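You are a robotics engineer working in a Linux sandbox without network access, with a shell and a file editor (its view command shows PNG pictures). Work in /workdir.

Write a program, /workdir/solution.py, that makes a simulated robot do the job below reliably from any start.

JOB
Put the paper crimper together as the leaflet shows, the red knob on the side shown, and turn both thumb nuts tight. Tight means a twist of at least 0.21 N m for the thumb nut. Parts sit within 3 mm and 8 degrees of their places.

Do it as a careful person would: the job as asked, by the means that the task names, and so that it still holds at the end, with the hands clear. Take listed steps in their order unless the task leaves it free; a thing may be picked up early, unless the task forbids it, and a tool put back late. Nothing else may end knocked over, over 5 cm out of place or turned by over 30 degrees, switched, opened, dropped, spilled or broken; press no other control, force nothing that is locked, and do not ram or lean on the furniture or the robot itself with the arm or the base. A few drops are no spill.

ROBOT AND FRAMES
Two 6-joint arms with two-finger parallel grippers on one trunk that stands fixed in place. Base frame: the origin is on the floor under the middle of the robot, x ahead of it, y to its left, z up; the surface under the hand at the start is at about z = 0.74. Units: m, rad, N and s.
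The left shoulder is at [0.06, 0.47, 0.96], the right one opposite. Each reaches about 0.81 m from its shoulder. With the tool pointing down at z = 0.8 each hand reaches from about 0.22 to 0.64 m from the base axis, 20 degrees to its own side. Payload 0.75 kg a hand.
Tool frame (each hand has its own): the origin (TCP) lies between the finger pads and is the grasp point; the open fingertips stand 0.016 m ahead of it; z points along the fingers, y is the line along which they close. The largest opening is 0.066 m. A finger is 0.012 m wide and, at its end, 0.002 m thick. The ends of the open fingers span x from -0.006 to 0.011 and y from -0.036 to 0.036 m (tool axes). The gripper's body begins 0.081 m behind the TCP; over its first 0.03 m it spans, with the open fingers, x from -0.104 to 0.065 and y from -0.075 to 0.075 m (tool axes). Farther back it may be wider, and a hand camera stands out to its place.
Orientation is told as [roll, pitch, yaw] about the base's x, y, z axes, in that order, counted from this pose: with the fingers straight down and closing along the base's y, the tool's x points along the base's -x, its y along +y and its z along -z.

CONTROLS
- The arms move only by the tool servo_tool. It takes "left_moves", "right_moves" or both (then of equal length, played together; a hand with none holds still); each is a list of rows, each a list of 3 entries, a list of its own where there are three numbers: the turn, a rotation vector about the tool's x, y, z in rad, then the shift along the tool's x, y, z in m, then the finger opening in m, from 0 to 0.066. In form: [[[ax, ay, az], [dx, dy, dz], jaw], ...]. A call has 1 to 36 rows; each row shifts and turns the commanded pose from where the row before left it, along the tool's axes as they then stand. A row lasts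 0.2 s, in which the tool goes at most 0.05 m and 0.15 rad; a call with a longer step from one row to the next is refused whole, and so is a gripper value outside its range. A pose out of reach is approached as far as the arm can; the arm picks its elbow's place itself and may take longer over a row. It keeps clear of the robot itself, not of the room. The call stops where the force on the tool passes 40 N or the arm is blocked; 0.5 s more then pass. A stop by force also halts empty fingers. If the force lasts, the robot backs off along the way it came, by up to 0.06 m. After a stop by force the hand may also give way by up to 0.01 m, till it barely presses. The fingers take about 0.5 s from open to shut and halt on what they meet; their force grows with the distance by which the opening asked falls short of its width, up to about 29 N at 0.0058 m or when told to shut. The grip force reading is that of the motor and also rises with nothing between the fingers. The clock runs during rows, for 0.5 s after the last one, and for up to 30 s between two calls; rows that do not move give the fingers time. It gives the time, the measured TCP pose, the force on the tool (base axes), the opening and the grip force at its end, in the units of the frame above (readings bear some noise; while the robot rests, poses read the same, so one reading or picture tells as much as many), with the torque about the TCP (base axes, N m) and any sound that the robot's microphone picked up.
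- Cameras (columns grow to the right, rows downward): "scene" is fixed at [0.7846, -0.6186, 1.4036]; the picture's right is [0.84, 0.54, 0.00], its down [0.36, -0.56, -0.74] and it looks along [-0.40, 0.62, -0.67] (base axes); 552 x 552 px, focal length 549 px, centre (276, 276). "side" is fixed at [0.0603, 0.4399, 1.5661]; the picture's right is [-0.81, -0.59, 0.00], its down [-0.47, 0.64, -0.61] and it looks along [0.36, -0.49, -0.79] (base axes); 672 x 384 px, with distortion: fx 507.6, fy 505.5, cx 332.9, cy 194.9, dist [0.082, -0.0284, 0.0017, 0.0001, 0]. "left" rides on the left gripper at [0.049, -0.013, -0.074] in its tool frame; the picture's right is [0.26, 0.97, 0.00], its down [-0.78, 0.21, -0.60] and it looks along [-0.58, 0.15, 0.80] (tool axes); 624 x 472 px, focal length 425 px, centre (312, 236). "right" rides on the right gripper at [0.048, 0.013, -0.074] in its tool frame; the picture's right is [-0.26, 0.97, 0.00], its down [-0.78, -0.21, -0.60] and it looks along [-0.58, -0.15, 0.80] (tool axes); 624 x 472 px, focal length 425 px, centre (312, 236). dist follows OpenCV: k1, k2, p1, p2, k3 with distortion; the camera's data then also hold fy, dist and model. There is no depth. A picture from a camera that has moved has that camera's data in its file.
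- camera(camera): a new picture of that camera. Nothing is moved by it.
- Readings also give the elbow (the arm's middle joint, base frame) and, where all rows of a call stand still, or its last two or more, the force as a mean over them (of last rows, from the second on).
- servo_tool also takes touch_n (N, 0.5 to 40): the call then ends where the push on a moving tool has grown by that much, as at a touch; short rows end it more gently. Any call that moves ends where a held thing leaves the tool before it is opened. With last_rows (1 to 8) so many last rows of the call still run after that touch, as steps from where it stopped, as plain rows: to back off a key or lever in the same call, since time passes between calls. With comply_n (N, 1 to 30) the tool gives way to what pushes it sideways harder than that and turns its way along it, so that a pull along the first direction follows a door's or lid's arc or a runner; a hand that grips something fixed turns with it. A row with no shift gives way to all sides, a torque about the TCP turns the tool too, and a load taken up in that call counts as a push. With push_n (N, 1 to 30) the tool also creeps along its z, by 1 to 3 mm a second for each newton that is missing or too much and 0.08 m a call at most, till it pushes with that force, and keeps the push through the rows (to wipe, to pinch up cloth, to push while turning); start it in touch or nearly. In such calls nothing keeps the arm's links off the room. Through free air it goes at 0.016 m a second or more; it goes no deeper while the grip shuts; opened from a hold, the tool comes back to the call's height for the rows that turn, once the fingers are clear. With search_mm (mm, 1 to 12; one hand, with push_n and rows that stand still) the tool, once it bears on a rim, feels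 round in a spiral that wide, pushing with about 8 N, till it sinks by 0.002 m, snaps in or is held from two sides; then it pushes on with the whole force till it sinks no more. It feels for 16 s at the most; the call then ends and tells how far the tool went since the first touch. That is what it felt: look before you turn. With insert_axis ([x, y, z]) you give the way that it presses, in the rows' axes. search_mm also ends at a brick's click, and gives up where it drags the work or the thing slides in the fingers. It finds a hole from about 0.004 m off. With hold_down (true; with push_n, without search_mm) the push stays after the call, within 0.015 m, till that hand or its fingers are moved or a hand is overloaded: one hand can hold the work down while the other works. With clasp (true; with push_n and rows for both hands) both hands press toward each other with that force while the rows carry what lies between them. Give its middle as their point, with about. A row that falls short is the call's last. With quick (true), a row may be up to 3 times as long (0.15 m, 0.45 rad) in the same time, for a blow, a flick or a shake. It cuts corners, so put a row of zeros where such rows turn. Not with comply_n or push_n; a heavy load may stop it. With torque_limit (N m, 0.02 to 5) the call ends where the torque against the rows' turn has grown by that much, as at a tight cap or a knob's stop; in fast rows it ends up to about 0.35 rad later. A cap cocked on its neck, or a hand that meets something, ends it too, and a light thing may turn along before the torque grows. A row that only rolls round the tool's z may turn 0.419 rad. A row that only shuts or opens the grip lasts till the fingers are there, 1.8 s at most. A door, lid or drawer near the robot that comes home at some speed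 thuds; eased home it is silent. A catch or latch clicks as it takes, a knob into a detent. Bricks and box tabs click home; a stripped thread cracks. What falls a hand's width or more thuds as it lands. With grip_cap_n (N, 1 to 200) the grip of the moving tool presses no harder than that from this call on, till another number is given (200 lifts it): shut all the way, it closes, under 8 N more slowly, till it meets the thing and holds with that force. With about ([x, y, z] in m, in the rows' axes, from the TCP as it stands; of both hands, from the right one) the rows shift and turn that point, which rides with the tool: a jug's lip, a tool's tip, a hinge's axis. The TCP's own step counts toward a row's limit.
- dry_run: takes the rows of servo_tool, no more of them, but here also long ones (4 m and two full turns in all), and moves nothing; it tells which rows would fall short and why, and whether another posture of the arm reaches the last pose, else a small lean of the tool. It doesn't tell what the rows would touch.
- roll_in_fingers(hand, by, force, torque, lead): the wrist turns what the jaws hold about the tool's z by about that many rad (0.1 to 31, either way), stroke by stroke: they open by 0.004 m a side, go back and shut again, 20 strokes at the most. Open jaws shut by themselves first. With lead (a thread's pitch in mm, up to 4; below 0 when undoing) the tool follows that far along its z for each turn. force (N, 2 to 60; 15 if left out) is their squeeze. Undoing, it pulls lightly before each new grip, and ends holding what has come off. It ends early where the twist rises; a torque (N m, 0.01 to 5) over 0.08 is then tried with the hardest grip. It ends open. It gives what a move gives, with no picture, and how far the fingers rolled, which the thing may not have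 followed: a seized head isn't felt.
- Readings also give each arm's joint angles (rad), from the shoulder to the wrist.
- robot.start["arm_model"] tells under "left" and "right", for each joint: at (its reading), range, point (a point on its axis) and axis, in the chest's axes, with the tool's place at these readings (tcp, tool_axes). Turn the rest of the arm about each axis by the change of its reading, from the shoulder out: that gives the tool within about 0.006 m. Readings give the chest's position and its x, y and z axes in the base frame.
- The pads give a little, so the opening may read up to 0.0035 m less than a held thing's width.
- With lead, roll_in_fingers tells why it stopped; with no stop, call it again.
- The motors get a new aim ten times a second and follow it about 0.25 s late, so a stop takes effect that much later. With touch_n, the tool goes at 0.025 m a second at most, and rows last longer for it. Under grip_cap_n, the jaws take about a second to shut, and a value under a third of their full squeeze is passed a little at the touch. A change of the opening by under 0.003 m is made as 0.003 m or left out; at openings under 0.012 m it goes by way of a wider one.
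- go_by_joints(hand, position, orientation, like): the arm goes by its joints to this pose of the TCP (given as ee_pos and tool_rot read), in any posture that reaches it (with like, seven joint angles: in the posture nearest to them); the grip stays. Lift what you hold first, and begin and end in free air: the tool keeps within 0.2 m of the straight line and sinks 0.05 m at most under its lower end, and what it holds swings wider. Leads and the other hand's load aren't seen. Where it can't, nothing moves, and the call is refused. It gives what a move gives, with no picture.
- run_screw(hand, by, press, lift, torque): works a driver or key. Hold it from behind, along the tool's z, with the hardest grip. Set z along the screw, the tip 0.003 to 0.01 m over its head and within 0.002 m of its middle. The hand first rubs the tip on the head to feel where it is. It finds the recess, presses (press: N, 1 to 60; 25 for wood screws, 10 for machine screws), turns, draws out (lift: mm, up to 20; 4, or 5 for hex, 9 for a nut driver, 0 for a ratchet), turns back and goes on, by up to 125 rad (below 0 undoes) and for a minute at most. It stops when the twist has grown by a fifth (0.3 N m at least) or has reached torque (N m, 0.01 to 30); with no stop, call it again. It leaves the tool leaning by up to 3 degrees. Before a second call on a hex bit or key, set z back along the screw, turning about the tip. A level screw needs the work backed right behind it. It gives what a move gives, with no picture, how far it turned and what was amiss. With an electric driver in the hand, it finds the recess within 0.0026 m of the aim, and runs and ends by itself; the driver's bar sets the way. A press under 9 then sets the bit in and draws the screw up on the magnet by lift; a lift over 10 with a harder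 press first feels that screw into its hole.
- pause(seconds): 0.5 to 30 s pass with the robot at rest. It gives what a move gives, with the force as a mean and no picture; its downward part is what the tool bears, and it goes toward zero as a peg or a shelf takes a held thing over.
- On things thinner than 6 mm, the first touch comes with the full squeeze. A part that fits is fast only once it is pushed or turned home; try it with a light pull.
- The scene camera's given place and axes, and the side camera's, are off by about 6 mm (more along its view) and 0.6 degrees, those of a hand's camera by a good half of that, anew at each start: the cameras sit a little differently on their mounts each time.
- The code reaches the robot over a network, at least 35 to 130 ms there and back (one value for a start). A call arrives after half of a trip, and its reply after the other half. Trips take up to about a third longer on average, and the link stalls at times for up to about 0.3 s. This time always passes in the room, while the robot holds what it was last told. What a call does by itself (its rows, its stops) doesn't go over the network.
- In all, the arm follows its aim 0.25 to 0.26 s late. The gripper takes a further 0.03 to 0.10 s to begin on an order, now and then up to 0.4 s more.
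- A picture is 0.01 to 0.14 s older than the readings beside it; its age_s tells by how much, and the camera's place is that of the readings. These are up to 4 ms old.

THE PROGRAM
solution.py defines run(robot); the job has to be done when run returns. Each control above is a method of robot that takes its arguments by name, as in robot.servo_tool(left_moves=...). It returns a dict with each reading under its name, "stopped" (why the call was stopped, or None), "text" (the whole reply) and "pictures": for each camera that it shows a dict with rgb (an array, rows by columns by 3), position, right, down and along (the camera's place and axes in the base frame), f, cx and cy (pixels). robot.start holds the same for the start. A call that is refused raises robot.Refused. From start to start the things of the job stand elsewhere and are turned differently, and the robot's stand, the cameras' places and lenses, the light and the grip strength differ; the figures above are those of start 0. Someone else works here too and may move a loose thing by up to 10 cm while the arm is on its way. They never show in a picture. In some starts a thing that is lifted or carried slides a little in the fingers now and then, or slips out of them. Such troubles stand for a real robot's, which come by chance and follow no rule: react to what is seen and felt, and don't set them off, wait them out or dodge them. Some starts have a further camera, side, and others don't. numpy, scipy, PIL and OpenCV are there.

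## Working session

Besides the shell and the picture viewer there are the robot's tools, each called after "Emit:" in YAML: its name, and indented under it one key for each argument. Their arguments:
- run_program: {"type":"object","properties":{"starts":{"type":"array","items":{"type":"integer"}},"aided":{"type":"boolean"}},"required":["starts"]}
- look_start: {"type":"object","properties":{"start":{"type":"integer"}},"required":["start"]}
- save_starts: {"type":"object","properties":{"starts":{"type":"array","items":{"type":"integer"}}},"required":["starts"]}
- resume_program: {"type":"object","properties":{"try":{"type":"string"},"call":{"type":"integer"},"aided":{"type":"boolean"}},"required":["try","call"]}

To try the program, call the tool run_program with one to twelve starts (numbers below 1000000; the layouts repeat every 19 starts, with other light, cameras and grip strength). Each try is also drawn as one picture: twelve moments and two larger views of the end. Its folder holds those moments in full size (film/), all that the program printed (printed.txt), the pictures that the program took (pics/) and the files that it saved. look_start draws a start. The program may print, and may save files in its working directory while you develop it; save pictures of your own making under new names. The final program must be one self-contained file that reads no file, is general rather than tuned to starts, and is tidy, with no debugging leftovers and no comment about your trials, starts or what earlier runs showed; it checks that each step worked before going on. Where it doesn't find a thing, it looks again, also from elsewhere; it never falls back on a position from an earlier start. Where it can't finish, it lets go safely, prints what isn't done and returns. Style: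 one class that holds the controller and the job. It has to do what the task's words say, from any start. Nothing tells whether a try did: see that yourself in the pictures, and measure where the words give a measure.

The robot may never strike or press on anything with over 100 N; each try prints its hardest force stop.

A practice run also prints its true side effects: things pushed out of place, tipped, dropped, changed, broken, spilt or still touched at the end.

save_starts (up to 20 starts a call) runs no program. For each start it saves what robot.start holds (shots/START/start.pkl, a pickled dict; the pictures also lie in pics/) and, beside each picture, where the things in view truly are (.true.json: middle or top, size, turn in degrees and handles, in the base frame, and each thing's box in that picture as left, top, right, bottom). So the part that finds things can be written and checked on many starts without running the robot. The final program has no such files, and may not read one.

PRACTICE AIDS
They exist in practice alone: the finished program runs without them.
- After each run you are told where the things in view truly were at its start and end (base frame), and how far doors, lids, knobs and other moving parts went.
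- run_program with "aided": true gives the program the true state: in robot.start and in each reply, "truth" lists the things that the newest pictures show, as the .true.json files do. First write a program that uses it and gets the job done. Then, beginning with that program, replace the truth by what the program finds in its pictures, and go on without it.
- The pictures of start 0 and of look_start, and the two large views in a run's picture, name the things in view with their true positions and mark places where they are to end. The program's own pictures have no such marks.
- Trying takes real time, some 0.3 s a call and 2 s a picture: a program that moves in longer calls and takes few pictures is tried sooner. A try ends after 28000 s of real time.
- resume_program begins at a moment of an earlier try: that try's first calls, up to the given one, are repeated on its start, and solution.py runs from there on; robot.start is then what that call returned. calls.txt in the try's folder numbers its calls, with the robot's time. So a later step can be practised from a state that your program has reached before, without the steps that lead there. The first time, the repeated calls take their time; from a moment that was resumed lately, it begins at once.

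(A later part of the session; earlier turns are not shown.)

```bash
cd /workdir && ./build go && sed -n 1,420p final.py
```

```text
1554 lines
"""Puts the paper crimper together as its leaflet shows and tightens both thumb nuts.

The hand cameras find each part by its colour and fit its outline to the picture's edges. Pictures of the
fingers and of the crimper's frame calibrate the cameras and the arms. The frame is drawn to where both hands
reach it, the parts are lowered into it in the leaflet's order, and the nuts are turned until they resist.
"""
from itertools import product
from types import SimpleNamespace as Record

import cv2
import numpy as np
from scipy.linalg import block_diag
from scipy.spatial import ConvexHull
from scipy.spatial.transform import Rotation

MM = 1e-3
DEG = np.pi / 180
X, Y, Z = np.eye(3)


# Poses are 4 x 4 matrices; steps and twists are a shift followed by a rotation vector.

def length(vector):
    return float(np.linalg.norm(vector))


def unit(vector):
    return np.asarray(vector, float) / (length(vector) + 1e-12)


def turn(vector):
    return cv2.Rodrigues(np.array(vector, float))[0]


def turn_vector(rotation):
    return Rotation.from_matrix(rotation).as_rotvec()


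def pose(place=(0, 0, 0), rotation=np.eye(3)):
    result = np.eye(4)
    result[:3, 3], result[:3, :3] = place, rotation
    return result


def turned(vector):
    return pose(rotation=turn(vector))


def inv(t):
    return pose(-t[:3, :3].T @ t[:3, 3], t[:3, :3].T)


def apply(t, points):
    return np.asarray(points, float) @ t[:3, :3].T + t[:3, 3]


def skew(v):
    return np.array([[0, -v[2], v[1]], [v[2], 0, -v[0]], [-v[1], v[0], 0.0]])


def screw(twist):
    """The pose reached by following a twist for unit time."""
    angle, k = max(length(twist[3:]), 1e-4), skew(twist[3:])
    sweep = np.eye(3) + (1 - np.cos(angle)) / angle**2 * k + (angle - np.sin(angle)) / angle**3 * k @ k
    return pose(sweep @ twist[:3], turn(twist[3:]))


def unscrew(t):
    """The twist that leads to a pose."""
    spin = turn_vector(t[:3, :3])
    sweep = np.array([screw(np.r_[axis, spin])[:3, 3] for axis in (X, Y, Z)]).T
    return np.r_[np.linalg.solve(sweep, t[:3, 3]), spin]


def adjoint(t):
    """Carries a twist from the axes of a pose into the axes that the pose is given in."""
    r = t[:3, :3]
    return np.block([[r, skew(t[:3, 3]) @ r], [np.zeros((3, 3)), r]])


def difference(a, b):
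    """The step, in the common axes, that leads from pose a to pose b."""
    return np.r_[b[:3, 3] - a[:3, 3], turn_vector(b[:3, :3] @ a[:3, :3].T)]


def displaced(t, step):
    return pose(t[:3, 3] + step[:3], turn(step[3:]) @ t[:3, :3])


def lifted(t, height):
    return pose(height * Z) @ t


def line(a, b, shift, angle):
    """Poses after a up to b, at most the given shift and angle apart."""
    step = difference(a, b)
    count = int(max(length(step[:3]) / shift, length(step[3:]) / angle)) + 1
    return [displaced(a, step * (k + 1) / count) for k in range(count)]


def spread(shift_mm, turn_deg):
    """The square root of a pose's covariance with independent axes."""
    return np.diag(np.r_[np.broadcast_to(shift_mm, 3) * MM, np.broadcast_to(turn_deg, 3) * DEG])


def root(covariance):
    sizes, axes = np.linalg.eigh(covariance)
    return axes * np.sqrt(np.maximum(sizes, 1e-14))


# A solid is a set of convex pieces, each given by its corners in mm, and the rims of its holes.

def box(xs, ys, zs):
    return np.array(list(product(xs, ys, zs)), float)


def ring(radius, z, x=0.0, y=0.0, sides=24):
    angle = (np.arange(sides) + 0.5) * 2 * np.pi / sides
    return np.c_[x + radius * np.cos(angle), y + radius * np.sin(angle), np.full(sides, z)]


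def lathe(profile, x=0.0, y=0.0, sides=24):
    """A body of revolution about z, from (radius, z) pairs."""
    return np.vstack([ring(radius, z, x, y, sides) for radius, z in profile])


def rounded_box(xs, ys, zs, radius):
    steps = np.array([0, 30, 60, 90]) * DEG
    ball = np.array([(np.cos(u) * np.cos(v), np.sin(u) * np.cos(v), np.sin(v)) for u in steps for v in steps])
    corners = box(xs, ys, zs)
    return np.vstack([c + np.sign(c - corners.mean(0)) * radius * (ball - 1) for c in corners])


def solid(pieces, rims=()):
    """Works out the faces, the edges (ends, both normals, sharpness), points on them (skin) and inside (core)."""
    pieces = [np.asarray(piece, float) * MM for piece in pieces]
    planes, starts, edges = [], [], []
    for points in pieces:
        hull = ConvexHull(points)
        faces, face = np.unique(hull.equations.round(6) + 0.0, axis=0, return_inverse=True)
        starts.append(sum(map(len, planes)))
        planes.append(faces)
        for (i, k), j in np.ndenumerate(hull.neighbors):
            if j > i and face[i] != face[j]:
                n, m = faces[face[i], :3], faces[face[j], :3]
                edges.append(np.r_[points[np.delete(hull.simplices[i], k)].ravel(), n, m, n @ m < 0.8])
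    for points, normal in rims:
        edges += [np.r_[a * MM, b * MM, normal, normal, 1] for a, b in zip(points, np.roll(points, 1, axis=0))]
    shape = Record(pieces=pieces, corners=np.vstack(pieces), planes=np.vstack(planes), starts=np.array(starts))
    edges = np.array(edges)
    a, b, n, m, _ = np.split(edges, [3, 6, 9, 12], axis=1)
    before, beside, beyond = (distance(shape, (a + b) / 2 + 0.05 * MM * way) < 0 for way in (n - m, m - n, n + m))
    seam = (np.abs((n * m).sum(1)) < 1e-5) & (before != beside) & ~beyond
    shape.edges = edges[~seam]
    skin = np.vstack([np.linspace(p, q, int(length(q - p) / (3 * MM)) + 2) for p, q in zip(a, b)])
    shape.skin = skin[np.unique(np.round(skin / (2.5 * MM)), axis=0, return_index=True)[1]]
    shape.bounds = np.array([shape.corners.min(0), shape.corners.max(0)])
    cloud = np.random.default_rng(0).uniform(*shape.bounds, (1000, 3))
    shape.core = cloud[distance(shape, cloud) < 0]
    shape.middle, shape.radius = shape.bounds.mean(0), length(np.diff(shape.bounds, axis=0)) / 2
    return shape


def distance(shape, points):
    """A lower bound of each point's distance from a solid, negative inside it."""
    heights = points @ shape.planes[:, :3].T + shape.planes[:, 3]
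    return np.maximum.reduceat(heights, shape.starts, axis=1).min(axis=1)


def gap(first, at_first, second, at_second, far=30 * MM):
    """About how far two solids are apart, up to a limit."""
    least, carry = far, inv(at_first) @ at_second
    if length(apply(carry, second.middle) - first.middle) > first.radius + second.radius + far:
        return far
    for shape, points in ((first, apply(carry, second.skin)), (second, apply(inv(carry), first.skin))):
        points = points[((points > shape.bounds[0] - far) & (points < shape.bounds[1] + far)).all(axis=1)]
        if len(points):
            least = min(least, distance(shape, points).min())
    return least


def clearance(things, points):
    """Each point's distance from the nearest of the boxes that bound some (solid, pose) pairs."""
    offsets = [np.abs(apply(inv(where), points) - shape.middle) - (shape.bounds[1] - shape.middle)
               for shape, where in things]
    return np.linalg.norm(np.maximum(offsets, 0), axis=2).min(axis=0)


def hides(shape, eye, points, margin):
    """Which points a solid, grown by the margin, hides from the eye."""
    height = (shape.planes[:, :3] @ eye + shape.planes[:, 3] - margin).astype(np.float32)
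    rate = ((points - eye) @ shape.planes[:, :3].T).astype(np.float32)
    rate[rate == 0] = 1e-12
    share = -height / rate
    enter = np.maximum.reduceat(np.where(rate < 0, share, 0), shape.starts, axis=1)
    leave = np.minimum.reduceat(np.where(rate > 0, share, 1), shape.starts, axis=1)
    return (enter < leave).any(axis=1)


def outline(shape, eye, spacing):
    """Points, an angle apart, on the edges that face the eye, and those edges' directions."""
    a, b, n, m, sharp = np.split(shape.edges, [3, 6, 9, 12], axis=1)
    first, second = ((eye - a) * n).sum(1) > 0, ((eye - a) * m).sum(1) > 0
    shown = (first != second) | (first & (sharp[:, 0] > 0))
    a, b = a[shown], b[shown]
    to_a, to_b = ((p - eye) / np.linalg.norm(p - eye, axis=1, keepdims=True) for p in (a, b))
    ends = np.r_[0, np.cumsum(np.linalg.norm(to_a - to_b, axis=1) + 1e-9)]
    at = np.interp(np.arange(spacing / 2, ends[-1], spacing), ends, np.arange(len(ends)))
    index = at.astype(int)
    along = (b - a)[index]
    return a[index] + (at - index)[:, None] * along, along / np.linalg.norm(along, axis=1, keepdims=True)


# A view is a picture with its camera's pose and the (solid, pose) screens that may stand in the way.

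EDGE_WAYS = 8


def make_view(picture):
    rgb = np.ascontiguousarray(picture["rgb"])
    axes = Rotation.from_matrix(np.c_[picture["right"], picture["down"], picture["along"]]).as_matrix()
    return Record(rgb=rgb, size=np.array(rgb.shape[1::-1]), focal=float(picture["f"]), maps={}, screens=[],
                  centre=np.array([picture["cx"], picture["cy"]]) - 0.5, camera=pose(picture["position"], axes),
                  tone=cv2.GaussianBlur(np.sqrt(rgb.astype(np.float32) + 12), (0, 0), 0.7))


def project(view, points):
    """The pixels of points in the camera's axes."""
    return points[:, :2] / np.maximum(points[:, 2:], 1e-3) * view.focal + view.centre


def cast(view, pixels, height):
    """Where the rays of pixels meet a level plane."""
    rays = np.c_[(pixels - view.centre) / view.focal, np.ones(len(pixels))] @ view.camera[:3, :3].T
    return view.camera[:3, 3] + rays * (height - view.camera[2, 3]) / np.minimum(rays[:, 2:], -1e-3)


def in_sight(view, where, points, shapes=()):
    """Which points at a pose lie in the picture, with neither a screen nor a solid at that pose before them."""
    eye, seen = view.camera[:3, 3], apply(inv(view.camera) @ where, points)
    pixels = project(view, seen)
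    keep = (seen[:, 2] > 0.02) & ((pixels >= 3) & (pixels < view.size - 4)).all(axis=1)
    screens = [(shape, where, -0.12 * MM) for shape in shapes] + [(*screen, 0.7 * MM) for screen in view.screens]
    for screen, at, margin in screens:
        if keep.any():
            keep[keep] = ~hides(screen, apply(inv(at), eye), apply(inv(at) @ where, points[keep]), margin)
    return keep


def visible_outline(view, shape, where, spacing):
    points, along = outline(shape, apply(inv(where), view.camera[:3, 3]), spacing / view.focal)
    keep = in_sight(view, where, points, [shape])
    return points[keep], along[keep]


def linearise(view, where, points, along):
    """The pixels of edge points, the edges' normals, and how a twist in the solid's axes moves the pixels."""
    to_camera = inv(view.camera) @ where
    p = apply(to_camera, points)
    change = np.zeros((len(p), 2, 3))
    change[:, 0, 0] = change[:, 1, 1] = 1
    change[:, :, 2] = -p[:, :2] / p[:, 2:]
    change = (change * view.focal / p[:, 2:, None]) @ to_camera[:3, :3]
    tangent = np.einsum("nij,nj->ni", change, along)
    normals = tangent[:, ::-1] * [1, -1] / (np.linalg.norm(tangent, axis=1, keepdims=True) + 1e-9)
    return project(view, p), normals, np.concatenate([change, np.cross(points[:, None], change)], axis=2)


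def edge_map(view, blur):
    """For each direction of an edge, how much more of it there is near each pixel than round about."""
    if not view.maps:
        gx, gy = (cv2.Sobel(view.tone, -1, k, 1 - k, scale=1 / 8) for k in (1, 0))
        xx, yy, xy = (cv2.GaussianBlur(cv2.transform(m, np.ones((1, 3))), (0, 0), 0.8)
                      for m in (gx * gx, gy * gy, gx * gy))
        power, heading = cv2.cartToPolar(xx - yy, 2 * xy)
        strength = 250 * power / (power + 0.25**2)
        view.maps[0] = [np.uint8(strength * np.exp(3 * (np.cos(heading - 2 * np.pi * k / EDGE_WAYS) - 1)))
                        for k in range(EDGE_WAYS)]
    if blur not in view.maps:
        kernel = np.ones((blur | 1, blur | 1), np.uint8)
        near = [cv2.GaussianBlur(cv2.dilate(m, kernel), (0, 0), blur / 2) for m in view.maps[0]]
        view.maps[blur] = np.array([0.4 * m - 0.24 * cv2.blur(m, (6 * blur + 9,) * 2) for m in near], np.int8)
    return view.maps[blur]


def nearest_edges(view, pixels, normals, sigma):
    """The offset along each normal to the likeliest edge, and that edge's strength from 0 to 1."""
    offsets = np.arange(-np.ceil(2.5 * sigma) - 2, np.ceil(2.5 * sigma) + 2.1, 0.5)
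    probes = pixels[:, None] + offsets[None, :, None] * normals[:, None]
    across = normals[:, None, ::-1] * [1, -1]
    profile = sum(cv2.remap(view.tone, (probes + k * across).astype(np.float32), None, cv2.INTER_LINEAR,
                            borderMode=cv2.BORDER_REPLICATE) for k in (-1.5, 0, 1.5)) / 3
    slope = np.linalg.norm(profile[:, 2:] - profile[:, :-2], axis=2)
    left, middle, right = slope[:, :-2], slope[:, 1:-1], slope[:, 2:]
    strength = np.where((middle > left) & (middle >= right), middle**2 / (middle**2 + 0.2**2), 0)
    place = offsets[2:-2] + 0.25 * (right - left) / np.maximum(2 * middle - left - right, 1e-6)
    liking = strength * (1 + 0.3 * np.minimum(middle, 2)) * np.exp(-0.5 * (offsets[2:-2] / sigma) ** 2)
    best = np.arange(len(pixels)), liking.argmax(axis=1)
    return np.where(strength[best] > 0, place[best], 0), strength[best]


def likely_starts(view, shape, guess, basis, spacing, keep):
    """Samples poses round the guess and returns the few whose outline meets the most edges."""
    points, along = visible_outline(view, shape, guess, spacing)
    if not len(points):
        return [np.zeros(6)]
    stride = len(points) // 220 + 1
    pixels, normals, change = linearise(view, guess, points[::stride], along[::stride])
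    way = np.round(np.arctan2(normals[:, 1], normals[:, 0]) / np.pi * EDGE_WAYS).astype(int) % EDGE_WAYS
    moves = change @ basis
    sizes, axes = np.linalg.eigh(np.einsum("nik,nil->kl", moves, moves) / len(moves))
    sizes = np.sqrt(np.maximum(sizes, 1e-12))

    def ranked(samples, blur):
        at = (pixels[:, :, None] + 0.5 + moves @ samples.T).astype(np.int32)
        u, v = np.clip(at[:, 0], 0, view.size[0] - 1), np.clip(at[:, 1], 0, view.size[1] - 1)
        score = (edge_map(view, blur)[way[:, None], v, u] * ((u == at[:, 0]) & (v == at[:, 1]))).mean(axis=0)
        return samples[np.argsort(0.3 * (samples**2).sum(1) - score)]

    random = np.random.default_rng(0)
    samples = np.vstack([np.zeros(6), 1.2 * random.normal(size=(2000, 6))])
    for blur in [b for b in (10, 5) if sizes[-1] > 2.5 * b] + [2, 2]:
        best = ranked(samples, blur)[:50]
        jitter = random.normal(size=(1000, 6)) * np.minimum(0.6, 0.6 * blur / sizes)
        samples = np.vstack([best, np.tile(best, (20, 1)) + jitter @ axes.T])
    starts = []
    for sample in ranked(samples, 2)[:300]:
        if len(starts) < keep and all(length((sample - other) @ axes * sizes) > 3.5 for other in starts):
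            starts.append(sample)
    return starts


def refine(view, shape, guess, basis, spacing, x):
    """Draws a solid's outline onto the nearest edges by robust least squares."""
    for round_, sigma in enumerate((2.5, 2.0, 1.5, 1.2, 1.0, 0.8, 0.8)):
        where = guess @ screw(basis @ x)
        if round_ in (0, 3):
            points, along = visible_outline(view, shape, where, spacing)
        if len(points) < 10:
            return Record(pose=guess, match=0.0, count=0, merit=0.0, twist=np.zeros(6), doubt=basis @ basis.T)
        pixels, normals, change = linearise(view, where, points, along)
        gaps, strengths = nearest_edges(view, pixels, normals, sigma)
        rows = np.einsum("ni,nij->nj", normals, change) @ basis
        step = np.zeros(6)
        for _ in range(3):
            weight = 0.25 * strengths / (1 + ((gaps - rows @ step) / (0.7 * sigma)) ** 2) ** 2
            information = rows.T @ (rows * weight[:, None]) + np.eye(6)
            step = np.linalg.solve(information, rows.T @ (weight * gaps) - x)
        x = x + step
    match = np.mean(np.minimum(strengths / 0.6, 1) * np.exp(-0.5 * ((gaps - rows @ step) / 0.8) ** 2))
    return Record(pose=guess @ screw(basis @ x), match=match, count=len(gaps), merit=match - 0.002 * x @ x,
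                  twist=basis @ x, doubt=basis @ np.linalg.inv(information) @ basis.T)


def fit(view, shape, guess, basis, spacing=3.0, tries=3):
    """The pose of a solid that best explains a view; the basis spans the guess's likely error, in its own axes.

    The result's match is the share of the outline that lies on edges, its doubt the covariance of its twist.
    """
    starts = likely_starts(view, shape, guess, basis, spacing, tries)
    return max((refine(view, shape, guess, basis, spacing, x) for x in starts), key=lambda found: found.merit)


# Colours are told relative to the green of the mat, which takes out the camera's cast.

def mat_green(views):
    rgb = np.vstack([view.rgb[::4, ::4].reshape(-1, 3) for view in views]) + 8.0
    return np.median(rgb[rgb[:, 0] < 0.82 * rgb[:, 1]], axis=0)


def colour_masks(view, green, over_mat):
    level = np.log((cv2.GaussianBlur(view.rgb, (0, 0), 0.7) + np.float32(8)) / green)
    light, red, blue = level[..., 1], level[..., 0] - level[..., 1], level[..., 2] - level[..., 1]
    unlike_table = over_mat | (blue < 0.04) | (light > 0.3)
    return {"green": (red < 0.14) & (np.abs(blue) < 0.1) & (light > -0.7),
            "blue": (blue > 0.11) & (red < np.where(light > 0.3, 0.36, 0.2)),
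            "pale": (red > 0.17) & (red < 0.58) & (np.abs(blue) < 0.21) & (light > -1) & unlike_table,
            "wood": (red > 0.35 - 0.3 * blue) & (red < 0.62 - 0.5 * blue) & (blue < -0.13) & (blue > -0.7),
            "yellow": (blue < -0.33) & (red < 0.51 - 0.17 * blue),
            "orange": (blue < -0.25) & (red > 0.62 - 0.15 * blue),
            "red": (red > 0.9) & (blue > -0.25)}


def silhouette(view, shape, where, size=None, corner=0, scale=1):
    """A solid's mask in the picture, or in a window of it that is shrunk by a scale."""
    mask = np.zeros((view.size if size is None else size)[::-1], np.uint8)
    for piece in shape.pieces:
        points = apply(inv(view.camera) @ where, piece)
        if (points[:, 2] > 3 * MM).sum() > 2:
            pixels = (project(view, points[points[:, 2] > 3 * MM]) - corner + 0.5) / scale - 0.5
            cv2.fillConvexPoly(mask, cv2.convexHull(np.round(16 * pixels).astype(np.int32)), 1, cv2.LINE_8, 4)
    return mask


def grown(mask, pixels):
    return cv2.dilate(mask.astype(np.uint8), np.ones((2 * pixels + 1,) * 2, np.uint8)) > 0


def shrunk(mask, pixels):
    return ~grown(~mask, pixels)


def coloured(view, sort):
    return np.any([view.colours[colour] for colour in sort.colours], axis=0)


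def rated_fit(view, sort, guess, slack):
    """A fit, also rated by how much of it is shown and by how far its colours fill that, but not its surround.

    It is good if it would do to find the thing, and there if it bears out that the thing is where expected.
    """
    found, colour = fit(view, sort.shape, guess, slack, spacing=2.0), coloured(view, sort)
    inside = silhouette(view, sort.shape, found.pose) > 0
    about = grown(inside, 3 + int(0.12 * np.sqrt(inside.sum()))) & ~grown(inside, 2) & view.unscreened
    shown = in_sight(view, found.pose, sort.shape.core)
    u, v = project(view, apply(inv(view.camera) @ found.pose, sort.shape.core[shown])).round().astype(int).T
    found.fill, halo = (hits.sum() / (len(hits) + 5) for hits in (colour[v, u], colour[about]))
    found.shown, found.good = shown.mean(), found.match > 0.5 and 1.5 * found.match + found.fill - halo > 1.4
    found.there = found.match > 0.45 and 1.5 * found.match + found.fill > 1.3
    found.merit += found.fill - halo + 0.4 * found.shown
```

```bash
cd /workdir && sed -n 420,830p final.py
```

```text
    found.merit += found.fill - halo + 0.4 * found.shown
    return found


def slide_to_votes(view, votes, shape, where):
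    """Slides a solid level to where its silhouette gathers the most votes; gives their number and the pose."""
    corners = project(view, apply(inv(view.camera) @ where, shape.corners))
    span = min(np.ptp(corners, axis=0).max(), 900)
    scale = int(span / 45) + 1
    size = np.minimum(np.ptp(corners, axis=0), span) // scale + 6
    corner, size, play = (corners.min(axis=0) - 3 * scale).astype(int), size.astype(int), int(0.3 * span / scale)
    stamp = silhouette(view, shape, where, size, corner, scale)
    stamp = 1.4 * stamp - 0.4 * grown(stamp, 2)
    shift = np.c_[np.eye(2), play * scale - corner]
    window = cv2.warpAffine(votes, shift, tuple(((size + 2 * play) * scale).tolist()), flags=cv2.INTER_NEAREST)
    window = cv2.resize(window, None, fx=1 / scale, fy=1 / scale, interpolation=cv2.INTER_AREA)
    _, most, _, at = cv2.minMaxLoc(cv2.matchTemplate(window + 0.3 * np.abs(window), stamp.astype(np.float32),
                                                     cv2.TM_CCORR))
    origin = project(view, apply(inv(view.camera), where[None, :3, 3])) + (np.array(at) - play) * scale
    return most * scale**2, pose(cast(view, origin, where[2, 3])[0], where[:3, :3])


# The crimper's frame has its origin on the mat under the rollers' axis, x away from the robot and y along
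# the rollers. Every other part has its origin in its middle and lies, when in place, along those axes.

def frame_solid():
    pieces = [rounded_box((-80, 45), (-75, 75), (0, 14.2), 4.2)]
    for side in (1, -1):
        ys = side * 52, side * 64
        pieces.append(box((-6.35, 6.35), ys, (14.2, 34)))
        for half in (1, -1):
            cheek = half * 6.35, half * 26
            pieces += [box(cheek, ys, (14.2, 34)),
                       np.vstack([box(cheek, ys, (34, 91)), box((half * 8.35, half * 26), ys, (94,))])]
        pieces += [lathe([(2.9, 94), (2.9, 114.5), (0.8, 117)], -17 * side, 58 * side, 16),
                   lathe([(7, 14.2), (7, 41.1)], -54, 30 * side),
                   lathe([(2.85, 41.1), (2.85, 49.3), (1.5, 51.1)], -54, 30 * side, 16)]
    return solid(pieces)


def plate_solid(x, y, z, hole_x, hole_y):
    rims = [(ring(3.6, face * z, side * hole_x, side * hole_y), face * Z) for side in (1, -1) for face in (1, -1)]
    return solid([box((-x, x), (-y, y), (-z, z))], rims)


def roller_solid(knob):
    profiles = [[(15.15, -45), (15.15, 45)], [(8, 45), (8, 51)], [(8, -45), (8, -51)], [(6, 51), (6, 72)],
                [(6, -51), (6, -86 if knob else -72)]]
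    if knob:
        profiles.append([(19.6, -86), (21, -87.4), (21, -100.6), (19.6, -102)])
    return solid([lathe(profile)[:, [0, 2, 1]] for profile in profiles])


def block_solid(z):
    flanges = [box((-10.9, 10.9), (6.55 * side, 10.45 * side), (3.1 - z, z - 3.1)) for side in (1, -1)]
    return solid([box((-6, 6), (-6.55, 6.55), (-z, z))] + flanges)


def nut_solid():
    return solid([lathe([(14.1, -3.7), (14.1, 7.5)], sides=12), lathe([(7, -7.5), (7, -3.7)], sides=12)],
                 [(ring(3.2, 7.5 * face), face * Z) for face in (1, -1)])


def finger_pieces(side):
    waist = box((-19, 18.4), (4.8, 23.9), (-34,))
    pieces = [np.vstack([box((-1.5, 8.5), (0, 1.55), (16,)), waist]),
              np.vstack([waist, box((-28, 29), (6, 26), (-48, -58)), box((-20, 20), (7, 26), (-72,))])]
    return [piece * [1, side, 1] for piece in pieces]


FRAME = frame_solid()
YARD = solid([box((-50, 50), (-125, 95), (0, 60))])
FINGERS = {side: solid(finger_pieces(side)) for side in (1, -1)}
PALM = solid([box((-24, 24), (-75, 75), (-98, -72)), box((20, 65), (-24, 24), (-90, -68)),
              box((-114, -35), (-27, 27), (-135, -94)), box((-38, 25), (-30, 30), (-220, -85))])
OPEN, MAT_TOP, TABLE_TOP, FEET = 0.066, 0.749, 0.74, 0.9 * MM
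CRADLE = solid([box((-13, 13), (-5, 5), (-16, 6))] + [box((6.5 * s, 13 * s), (-5, 5), (6, 16)) for s in (1, -1)])


def hand_solids(tool, opening):
    return [(PALM, tool)] + [(FINGERS[side], tool @ pose(side * opening / 2 * Y)) for side in (1, -1)]


def sort_of(name, shape, colours, lies, yaws, slack, anchor=(0, 0, 0), **more):
    """A sort of thing. It may lie with any (tilt, clearance over the ground) at any yaw, give or take the slack.

    The anchor is the middle of its first colour. Twins are the turns that make no difference to it. Where it
    catches it is wiggled by so many mm along and across the rollers, and it is let go a drop above its seat.
    Left at one of its tilts, it falls upright.
    """
    lies = [(turn(yaw * DEG * Z) @ turn(np.multiply(tilt, DEG)), height * MM) for tilt, height in lies for yaw in yaws]
    return Record(name=name, shape=shape, colours=colours, lies=lies, slack=slack, anchor=np.multiply(anchor, MM),
                  **{"wiggles": IN_SLOT, "drop": 0, "tilts": [FLAT], "spare_grips": [], **more})


def grips(axis, point, width, depth, leans, skews=(0,), pinch=3.5):
    """Tool poses in a part's axes that close along an axis, with the fingertips a depth past a point."""
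    return [Record(width=width * MM, cost=10 * (skew_ * DEG) ** 2,
                   tool=pose(np.multiply(point, MM), turn(lean * DEG * axis) @ np.c_[np.cross(way, -Z), way, -Z])
                   @ turned(skew_ * DEG * X) @ pose(np.array([-pinch, 0, depth - 16]) * MM))
            for way in (axis, -axis) for lean in leans for skew_ in skews]


def turns(axis, count):
    return [turned(2 * np.pi * k / count * axis) for k in range(count)]


def roller_sort(name, knob, colours, lies, yaws, anchor):
    return sort_of(name, roller_solid(knob), colours, lies, yaws, spread(3, (2, 0, 3)), anchor,
                   grips=grips(X, (0, 0, 0), 30.3, 7, (0, -8, 8, -16, 16)),
                   twins=[a @ b for a in turns(Y, 45) for b in turns(Z, 1 if knob else 2)])


def plate_sort(name, colour, x, *sizes):
    return sort_of(name, plate_solid(x, *sizes), [colour], [(FLAT, 6), (FLAT, 0)], range(0, 180, 10), spread(3, 4),
                   grips=grips(X, (0, 0, 0), 2 * x, 4, range(-20, 21, 5), (0, -5, 5, -10, 10)), twins=turns(Z, 2),
                   wiggles=ON_PIN)


def block_sort(name, colour, z):
    leans = range(-90, 90, 5)
    return sort_of(name, block_solid(z), [colour], [(FLAT, 0), ((0, 90, 0), 0), ((90, 0, 0), 0)], range(0, 180, 15),
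                   spread(1.2, 6), grips=grips(Y, (0, 0, 0), 20.9, 1.5, leans), drop=5.5 * MM,
                   spare_grips=grips(X, (0, 8.5, 0), 21.8, 4, leans) + grips(X, (0, -8.5, 0), 21.8, 4, leans),
                   twins=[a @ b for a in turns(X, 2) for b in turns(Z, 2)],
                   tilts=[FLAT, (15, 0, 0), (-15, 0, 0), (0, 20, 0), (0, -20, 0)])


FLAT = (0, 0, 0)
IN_SLOT, ON_PIN = [(3, 0), (5, 1), (7, 2.5)], [(3, 1.5), (4.5, 3), (6.5, 4)]
STAND = sort_of("frame", FRAME, ["blue"], [(FLAT, 0)], range(0, 360, 12), spread(6, (3, 3, 5)), (-10, 0, 25),
                grips=[grip for y in (58, -58) for axis, x, width in ((X, 0, 52), (Y, -16, 12))
                       for grip in grips(axis, (x, y, 50), width, 6, range(-40, 41, 4))])
REST = sort_of("cradle", CRADLE, ["wood"], [(FLAT, 0)], [0], spread(1.5, 1))
KNOB_ROLLER = roller_sort("knob roller", True, ["red", "pale"], [(FLAT, 7), ((-2.5, 0, 0), 0)], range(0, 360, 8),
                          (0, -94, 0))
PLAIN_ROLLER = roller_sort("plain roller", False, ["pale"], [(FLAT, 13), (FLAT, 0)], range(0, 180, 8), (0, 0, 0))
BRIDGE = plate_sort("bridge", "yellow", 26, 70, 4.5, -17, 58)
FEED_PLATE = plate_sort("feed plate", "wood", 20.9, 45, 4.8, 0, 30)
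BRASS = block_sort("brass block", "yellow", 9.25)
NYLON = block_sort("nylon block", "pale", 7.8)
NUT = sort_of("thumb nut", nut_solid(), ["orange"], [(FLAT, 0)], [0], spread(1.5, (2, 2, 10)),
              grips=grips(Y, (0, 0, 0), 27.3, 0.5, (0, -10, 10, -20, 20)), twins=turns(Z, 12), wiggles=ON_PIN)

# The leaflet's steps: the sort of part, the side of the hand, the part's seat in the frame and the height at
# which it first meets a pin, a slot or a stud (mm).
LEAFLET = [(FEED_PLATE, 1, (-54, 0, 45.9), 55.9), (KNOB_ROLLER, -1, (0, 0, 40), 102),
           (BRASS, 1, (0, 58, 55.3), 103.3), (BRASS, -1, (0, -58, 55.3), 103.3), (PLAIN_ROLLER, -1, (0, 0, 70.6), 102),
           (NYLON, 1, (0, 58, 84.4), 101.8), (NYLON, -1, (0, -58, 84.4), 101.8), (BRIDGE, 1, (0, 0, 98.5), 121.5),
           (NUT, 1, (-17, 58, 115.3), 124.5), (NUT, -1, (17, -58, 115.3), 124.5)]
THREAD = 5 * MM  # how far a nut screws down from there

# Where the left hand waits, and where it looks from: x, y, z, yaw and pitch. The right one is its mirror image.
HOME = np.array([0.24, 0.42, 1.0])
STATIONS = [(0.24, 0.34, 0.98, 0, 0), (0.24, 0.10, 0.98, 0, 0), (0.36, 0.17, 0.95, -40, -8), (0.42, 0.40, 0.97, -80, 0),
            (0.45, 0.24, 0.96, -100, 8)]


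# Both arms have the same chain: waist, shoulder, elbow, forearm roll, wrist pitch and wrist roll.

UPPER_ARM = np.array([0.05955, 0, 0.3])
FOREARM, HAND_LENGTH = 0.3, 0.1997
ELBOW_STRAIGHT = np.arctan2(UPPER_ARM[0], UPPER_ARM[2])
JOINT_RANGE = np.array([[-2.9, -1.7, ELBOW_STRAIGHT + 0.28, -1.6, 0.3, -2.9], [2.9, 1.15, 2.9, 1.6, 2.12, 2.9]])
REACH = 0.598
TRUNK_EDGE = 0.188, 0.848  # x and z
DOWN = np.diag([-1.0, 1, -1])
ROLL = np.eye(6)[5]


def forward(shoulder, q):
    """The tool's pose at given joint angles."""
    waist = turn(q[0] * Z)
    forearm = waist @ turn((q[1] + q[2]) * Y)
    tool = forearm @ turn(q[3] * Z) @ turn(q[4] * Y) @ turn(q[5] * Z)
    elbow = shoulder + waist @ turn(q[1] * Y) @ UPPER_ARM
    return pose(elbow + FOREARM * forearm[:, 2] + HAND_LENGTH * tool[:, 2], tool)


def backward(shoulder, tool):
    """The joint angles for a tool pose; beyond reach, those of the stretched arm pointing that way."""
    wrist, upper = tool[:3, 3] - HAND_LENGTH * tool[:3, 2] - shoulder, length(UPPER_ARM)
    bend = np.arccos(np.clip((wrist @ wrist - upper**2 - FOREARM**2) / (2 * upper * FOREARM), -1, 1))
    waist = np.arctan2(wrist[1], wrist[0])
    dip = np.arctan2(length(wrist[:2]), wrist[2]) - np.arctan2(FOREARM * np.sin(bend), upper + FOREARM * np.cos(bend))
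    m = (turn(waist * Z) @ turn((dip + bend) * Y)).T @ tool[:3, :3]
    return np.array([waist, dip - ELBOW_STRAIGHT, bend + ELBOW_STRAIGHT, np.arctan2(m[1, 2], m[0, 2]),
                     np.arccos(np.clip(m[2, 2], -1, 1)), np.arctan2(m[2, 1], -m[2, 0])])


def joint_lag(q, way):
    """How far the soft joints rest from their aim: a sag, less a band of friction against their way."""
    stretch = length(UPPER_ARM) * np.sin(q[1] + ELBOW_STRAIGHT) + FOREARM * np.sin(q[1] + q[2])
    sag, friction = np.array([0, 69 * stretch - 8, 7, 0, 0, 0]), np.array([3, 31 * stretch + 5, 7, 2, 3, 3])
    return (sag - way * friction) * 1e-3


def derivative(function, x, step=1e-4):
    """How a pose moves, in the common axes, with each entry of its argument."""
    here = function(x)
    return np.array([difference(here, function(x + step * e)) / step for e in np.eye(len(x))]).T


class CrimperAssembly:
    """Controls both arms and does the job."""

    # How far an arm's errors (joint offsets, shoulder shift) may stray from one picture to the next.
    DRIFT = np.array([0.8e-3] * 6 + [0.35 * MM] * 3)
    HOVER = 0.06  # how far short of a grip the hand stops to look
    STROKE = 2.05  # how far the wrist rolls each way with a nut
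    TIGHT = 0.34  # the twist to be read at a tight nut: what is asked for, with the wrist's friction and a margin

    def __init__(self, robot):
        self.robot = robot
        self.errors = np.zeros(21)  # joint offsets and shoulder shift of each arm; the frame's x, y and yaw
        self.doubt = np.diag(np.r_[([0.02] * 3 + [0.035] * 3 + [3 * MM] * 3) * 2, 0, 0, 0] ** 2)
        self.arms = {side: Record(name=name, side=side, shoulder=np.array([0.06, 0.47 * side, 0.96]),
                                  share=slice(first, first + 9), jaw=OPEN, held=None, parked=False)
                     for name, side, first in (("left", 1, 0), ("right", -1, 9))}
        self.parts = [Record(sort=sort, arm=self.arms[side], seat=pose(np.multiply(seat, MM)), entry=entry * MM,
                             pose=None, studied=0, seated=False, tight=False)
                      for sort, side, seat, entry in LEAFLET]
        self.crimper, self.cradles, self.mat, self.spot, self.frame_lost = FRAME, [], None, None, False
        self.read(robot.start)
        for arm in self.arms.values():
            arm.view = make_view(robot.start["pictures"][arm.name])
            arm.mount = inv(self.tool(arm)) @ arm.view.camera

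    # Moving the arms

    def read(self, reply):
        for arm in self.arms.values():
            rotation = Rotation.from_euler("xyz", reply[f"{arm.name}_tool_rot"]).as_matrix() @ DOWN
            arm.q = backward(arm.shoulder, pose(reply[f"{arm.name}_ee_pos"], rotation))
            arm.opening, arm.twist = reply[f"{arm.name}_opening"], -rotation[:, 2] @ reply[f"{arm.name}_wrist_torque"]
        return reply

    def tool(self, arm, q=None, errors=None):
        """The tool's true pose, now or at other joint readings."""
        errors = (self.errors if errors is None else errors)[arm.share]
        return forward(arm.shoulder + errors[6:], (arm.q if q is None else q) + errors[:6])

    def joints(self, arm, tool):
        """The joint readings at which the tool truly has a pose."""
        errors = self.errors[arm.share]
        return backward(arm.shoulder + errors[6:], tool) - errors[:6]

    def jump(self, arm, tool):
        """Goes to a pose by the robot's own planner, which also settles where the arm is told to be."""
        angles = Rotation.from_matrix(tool[:3, :3] @ DOWN).as_euler("xyz")
        self.read(self.robot.go_by_joints(hand=arm.name, position=tool[:3, 3].tolist(), orientation=angles.tolist()))
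        self.rebase(arm, backward(arm.shoulder, tool), exactly=True)

    def rebase(self, arm, aim, exactly):
        """Notes where the robot now has an arm aimed."""
        arm.aim, arm.told, arm.way, arm.in_step = aim, forward(arm.shoulder, aim), np.zeros(6), exactly

    def drive(self, arm, aims, rest=0, **options):
        """Plays a list of joint aims and says whether the arm went through with them."""
        rows, arm.parked = [], False
        for aim in aims:
            for after in line(arm.told, forward(arm.shoulder, aim), 0.048, 0.145):
                step = inv(arm.told) @ after
                spin, shift = turn_vector(step[:3, :3]).round(3), step[:3, 3].round(4)
                rows.append([spin.tolist(), shift.tolist(), arm.jaw])
                arm.told = arm.told @ pose(shift, turn(spin))
            arm.aim = aim
        rows += [[[0, 0, 0], [0, 0, 0], arm.jaw]] * rest
        for first in range(0, len(rows), 36):
            reply = self.read(self.robot.servo_tool(**{f"{arm.name}_moves": rows[first:first + 36]}, **options))
            if reply["stopped"] or "out of reach" in reply["text"]:
                self.rebase(arm, arm.q - joint_lag(arm.q, 0), exactly=False)
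                return False
        return True

    def follow(self, arm, course, trust=0.0, **options):
        """Leads the joints through a list of readings, aiming past each joint's sag and friction.

        A joint that keeps its way is trusted to keep its present lag, up to a limit off the usual one.
        """
        lag, last, aims = arm.q - arm.aim, arm.q, []
        trusted = np.clip(lag - joint_lag(arm.q, arm.way), -trust, trust)
        for q in course:
            moved = np.abs(q - last) > 0.002
            way = np.where(moved, np.sign(q - last), arm.way)
            trusted[way != arm.way] = 0
            lag = np.where(moved, joint_lag(q, way) + trusted, lag)
            arm.way, last = way, np.where(moved, q, last)
            aims.append(q - lag)
        return self.drive(arm, aims, **options)

    def relax(self, arm):
        """Takes back whatever force the arm puts on the things it touches."""
        arm.way = np.zeros(6)
        return self.drive(arm, [arm.q - joint_lag(arm.q, arm.way)])

    def glide(self, arm, goal, speed=0.06):
        """Moves the tool along a straight line."""
        course = [self.joints(arm, tool) for tool in line(self.tool(arm), goal, 0.2 * speed, 0.08)]
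        return self.follow(arm, course)

    def joint_step(self, arm, step, shoulder):
        """The change of the joints for a small step; if the shoulder is to rest, the wrist gives a little instead."""
        weights = np.r_[np.full(3, 1 / (0.3 * MM)), np.full(3, 1 / 0.006)]
        slopes = weights[:, None] * derivative(lambda q: self.tool(arm, q), arm.q) * [1, shoulder, 1, 1, 1, 1]
        return np.linalg.solve(slopes.T @ slopes + np.eye(6) / 0.02**2, slopes.T @ (weights * step))

    def nudge(self, arm, step):
        """Makes a small step, if possible without reversing the shoulder through its wide friction."""
        change = self.joint_step(arm, step, shoulder=True)
        if -0.012 < change[1] * arm.way[1] < 0:
            change = self.joint_step(arm, step, shoulder=False)
        return self.follow(arm, [arm.q + change], trust=0.012)

    def settle(self, arm, goal, within, tries=6):
        """Nudges the tool until it is within a distance of a pose sideways, and nearly so in height and turn."""
        for _ in range(tries):
            error = difference(self.tool(arm), goal)
            if length(error[:2]) < within and abs(error[2]) < within + 0.7 * MM and length(error[3:]) < 1.2 * DEG:
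                return True
            self.nudge(arm, 0.8 * error)
        return False

    # Calibrating the cameras and the arms

    def snap(self, arm):
        view = make_view(self.robot.camera(camera=arm.name)["pictures"][arm.name])
        view.arm, view.q, view.opening = arm, arm.q, arm.opening
        return view

    def orient(self, view, things=()):
        """Gives a view the best known pose of its camera, with the fingers and other things as screens."""
        view.tool = self.tool(view.arm, view.q)
        view.camera = view.tool @ view.arm.mount
        view.screens = hand_solids(view.tool, view.opening)[1:] + list(things)
        view.unscreened = ~grown(sum(silhouette(view, *screen) for screen in view.screens), 2)
        return view

    def look(self, arm):
        return self.tint(self.orient(self.snap(arm)))

    def tint(self, view):
        grid = np.mgrid[:view.size[0]:4, :view.size[1]:4].T + 1.5
        inside = self.inside_mat(cast(view, grid.reshape(-1, 2), MAT_TOP)).reshape(grid.shape[:2])
        view.colours = colour_masks(view, view.arm.green, cv2.resize(inside, view.size.tolist()) > 0)
        return view

    def calibrate_camera(self, arm, views):
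        """Finds the camera's cast, and from its pictures of the open fingers where it truly sits on the hand."""
        fingers = solid([piece + side * views[0].opening / 2 / MM * Y for side in (1, -1)
                         for piece in finger_pieces(side)])
        twists = []
        for view in views:
            view.camera, view.screens = arm.mount, []
            twists.append(fit(view, fingers, np.eye(4), adjoint(arm.mount) @ spread(4.5, 0.3), tries=6).twist)
        arm.mount, arm.green = screw(-np.median(twists, axis=0)) @ arm.mount, mat_green(views)

    def frame(self, errors=None):
        x, y, yaw = (self.errors if errors is None else errors)[18:]
        return pose((x, y, MAT_TOP + FEET), turn(yaw * Z))

    def place_frame(self, where, shift, angle):
        """Takes the frame to stand at a pose, give or take a further shift and angle."""
        self.errors[18:] = *where[:2, 3], np.arctan2(where[1, 0], where[0, 0])
        self.doubt[18:, 18:] += np.diag([shift, shift, angle]) ** 2

    def landmark(self, view):
        """Screens a view for sighting the frame; gives the frame's solid, joined by its parts if they hide it."""
        others = self.loose() + self.load(view.arm, self.tool(view.arm, view.q))[3:]
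        self.orient(view, others + self.seated())
        if len(visible_outline(view, FRAME, self.frame(), 3.0)[0]) > 100:
            return FRAME
        self.orient(view, others + [thing for thing in self.seated() if thing[0] is NUT.shape])
        return self.crimper

    def sight_frame(self, view, near=None, least=0.55):
        """Fits the frame in a view, if given near a pose, and lets the fit correct the arm's errors and its place."""
        def seen(errors):
            return inv(self.tool(view.arm, view.q, errors) @ view.arm.mount) @ self.frame(errors)

        back, doubt, share = inv(seen(self.errors)), self.doubt.copy(), view.arm.share
        doubt[share, share] += np.diag(self.DRIFT**2)
        slopes = derivative(lambda errors: back @ seen(errors), self.errors)
        expected = slopes @ doubt @ slopes.T
        shape, basis = self.landmark(view), root(expected)
        if near is None:
            found = fit(view, shape, self.frame(), basis, tries=5)
        else:
            start = np.linalg.solve(basis, unscrew(inv(self.frame()) @ near))
            found = refine(view, shape, self.frame(), basis, 3.0, start)
        if found.match < least or found.count < 70:
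            return None
        gain = doubt @ slopes.T @ np.linalg.inv(expected)
        self.errors = self.errors + gain @ found.twist
        self.doubt = doubt - gain @ (expected - found.doubt) @ gain.T
        return found

    def find_frame(self, views):
        """Finds the frame in one hand's views, near its last place or else by its colour, and sights it in them all."""
        views = sorted(views, key=lambda view: -self.tint(self.orient(view)).colours["blue"].sum())
        if not any(self.sight_frame(view, least=0.75) for view in views[:3]):
            colours = STAND.colours + [colour for part in self.parts if part.seated for colour in part.sort.colours]
            sort = Record(**{**vars(STAND), "shape": self.crimper, "colours": colours})
            finds = [(found, view) for view in views for found in self.search(self.orient(view), sort, 0.4)]
            found, best = max(finds, key=lambda pair: pair[0].match, default=(None, None))
            if found is None or found.match < 0.72:
                return False
            self.place_frame(found.pose, 0.1, 0.5)
            if not self.sight_frame(best, near=found.pose):
                return False
        for view in views:
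```

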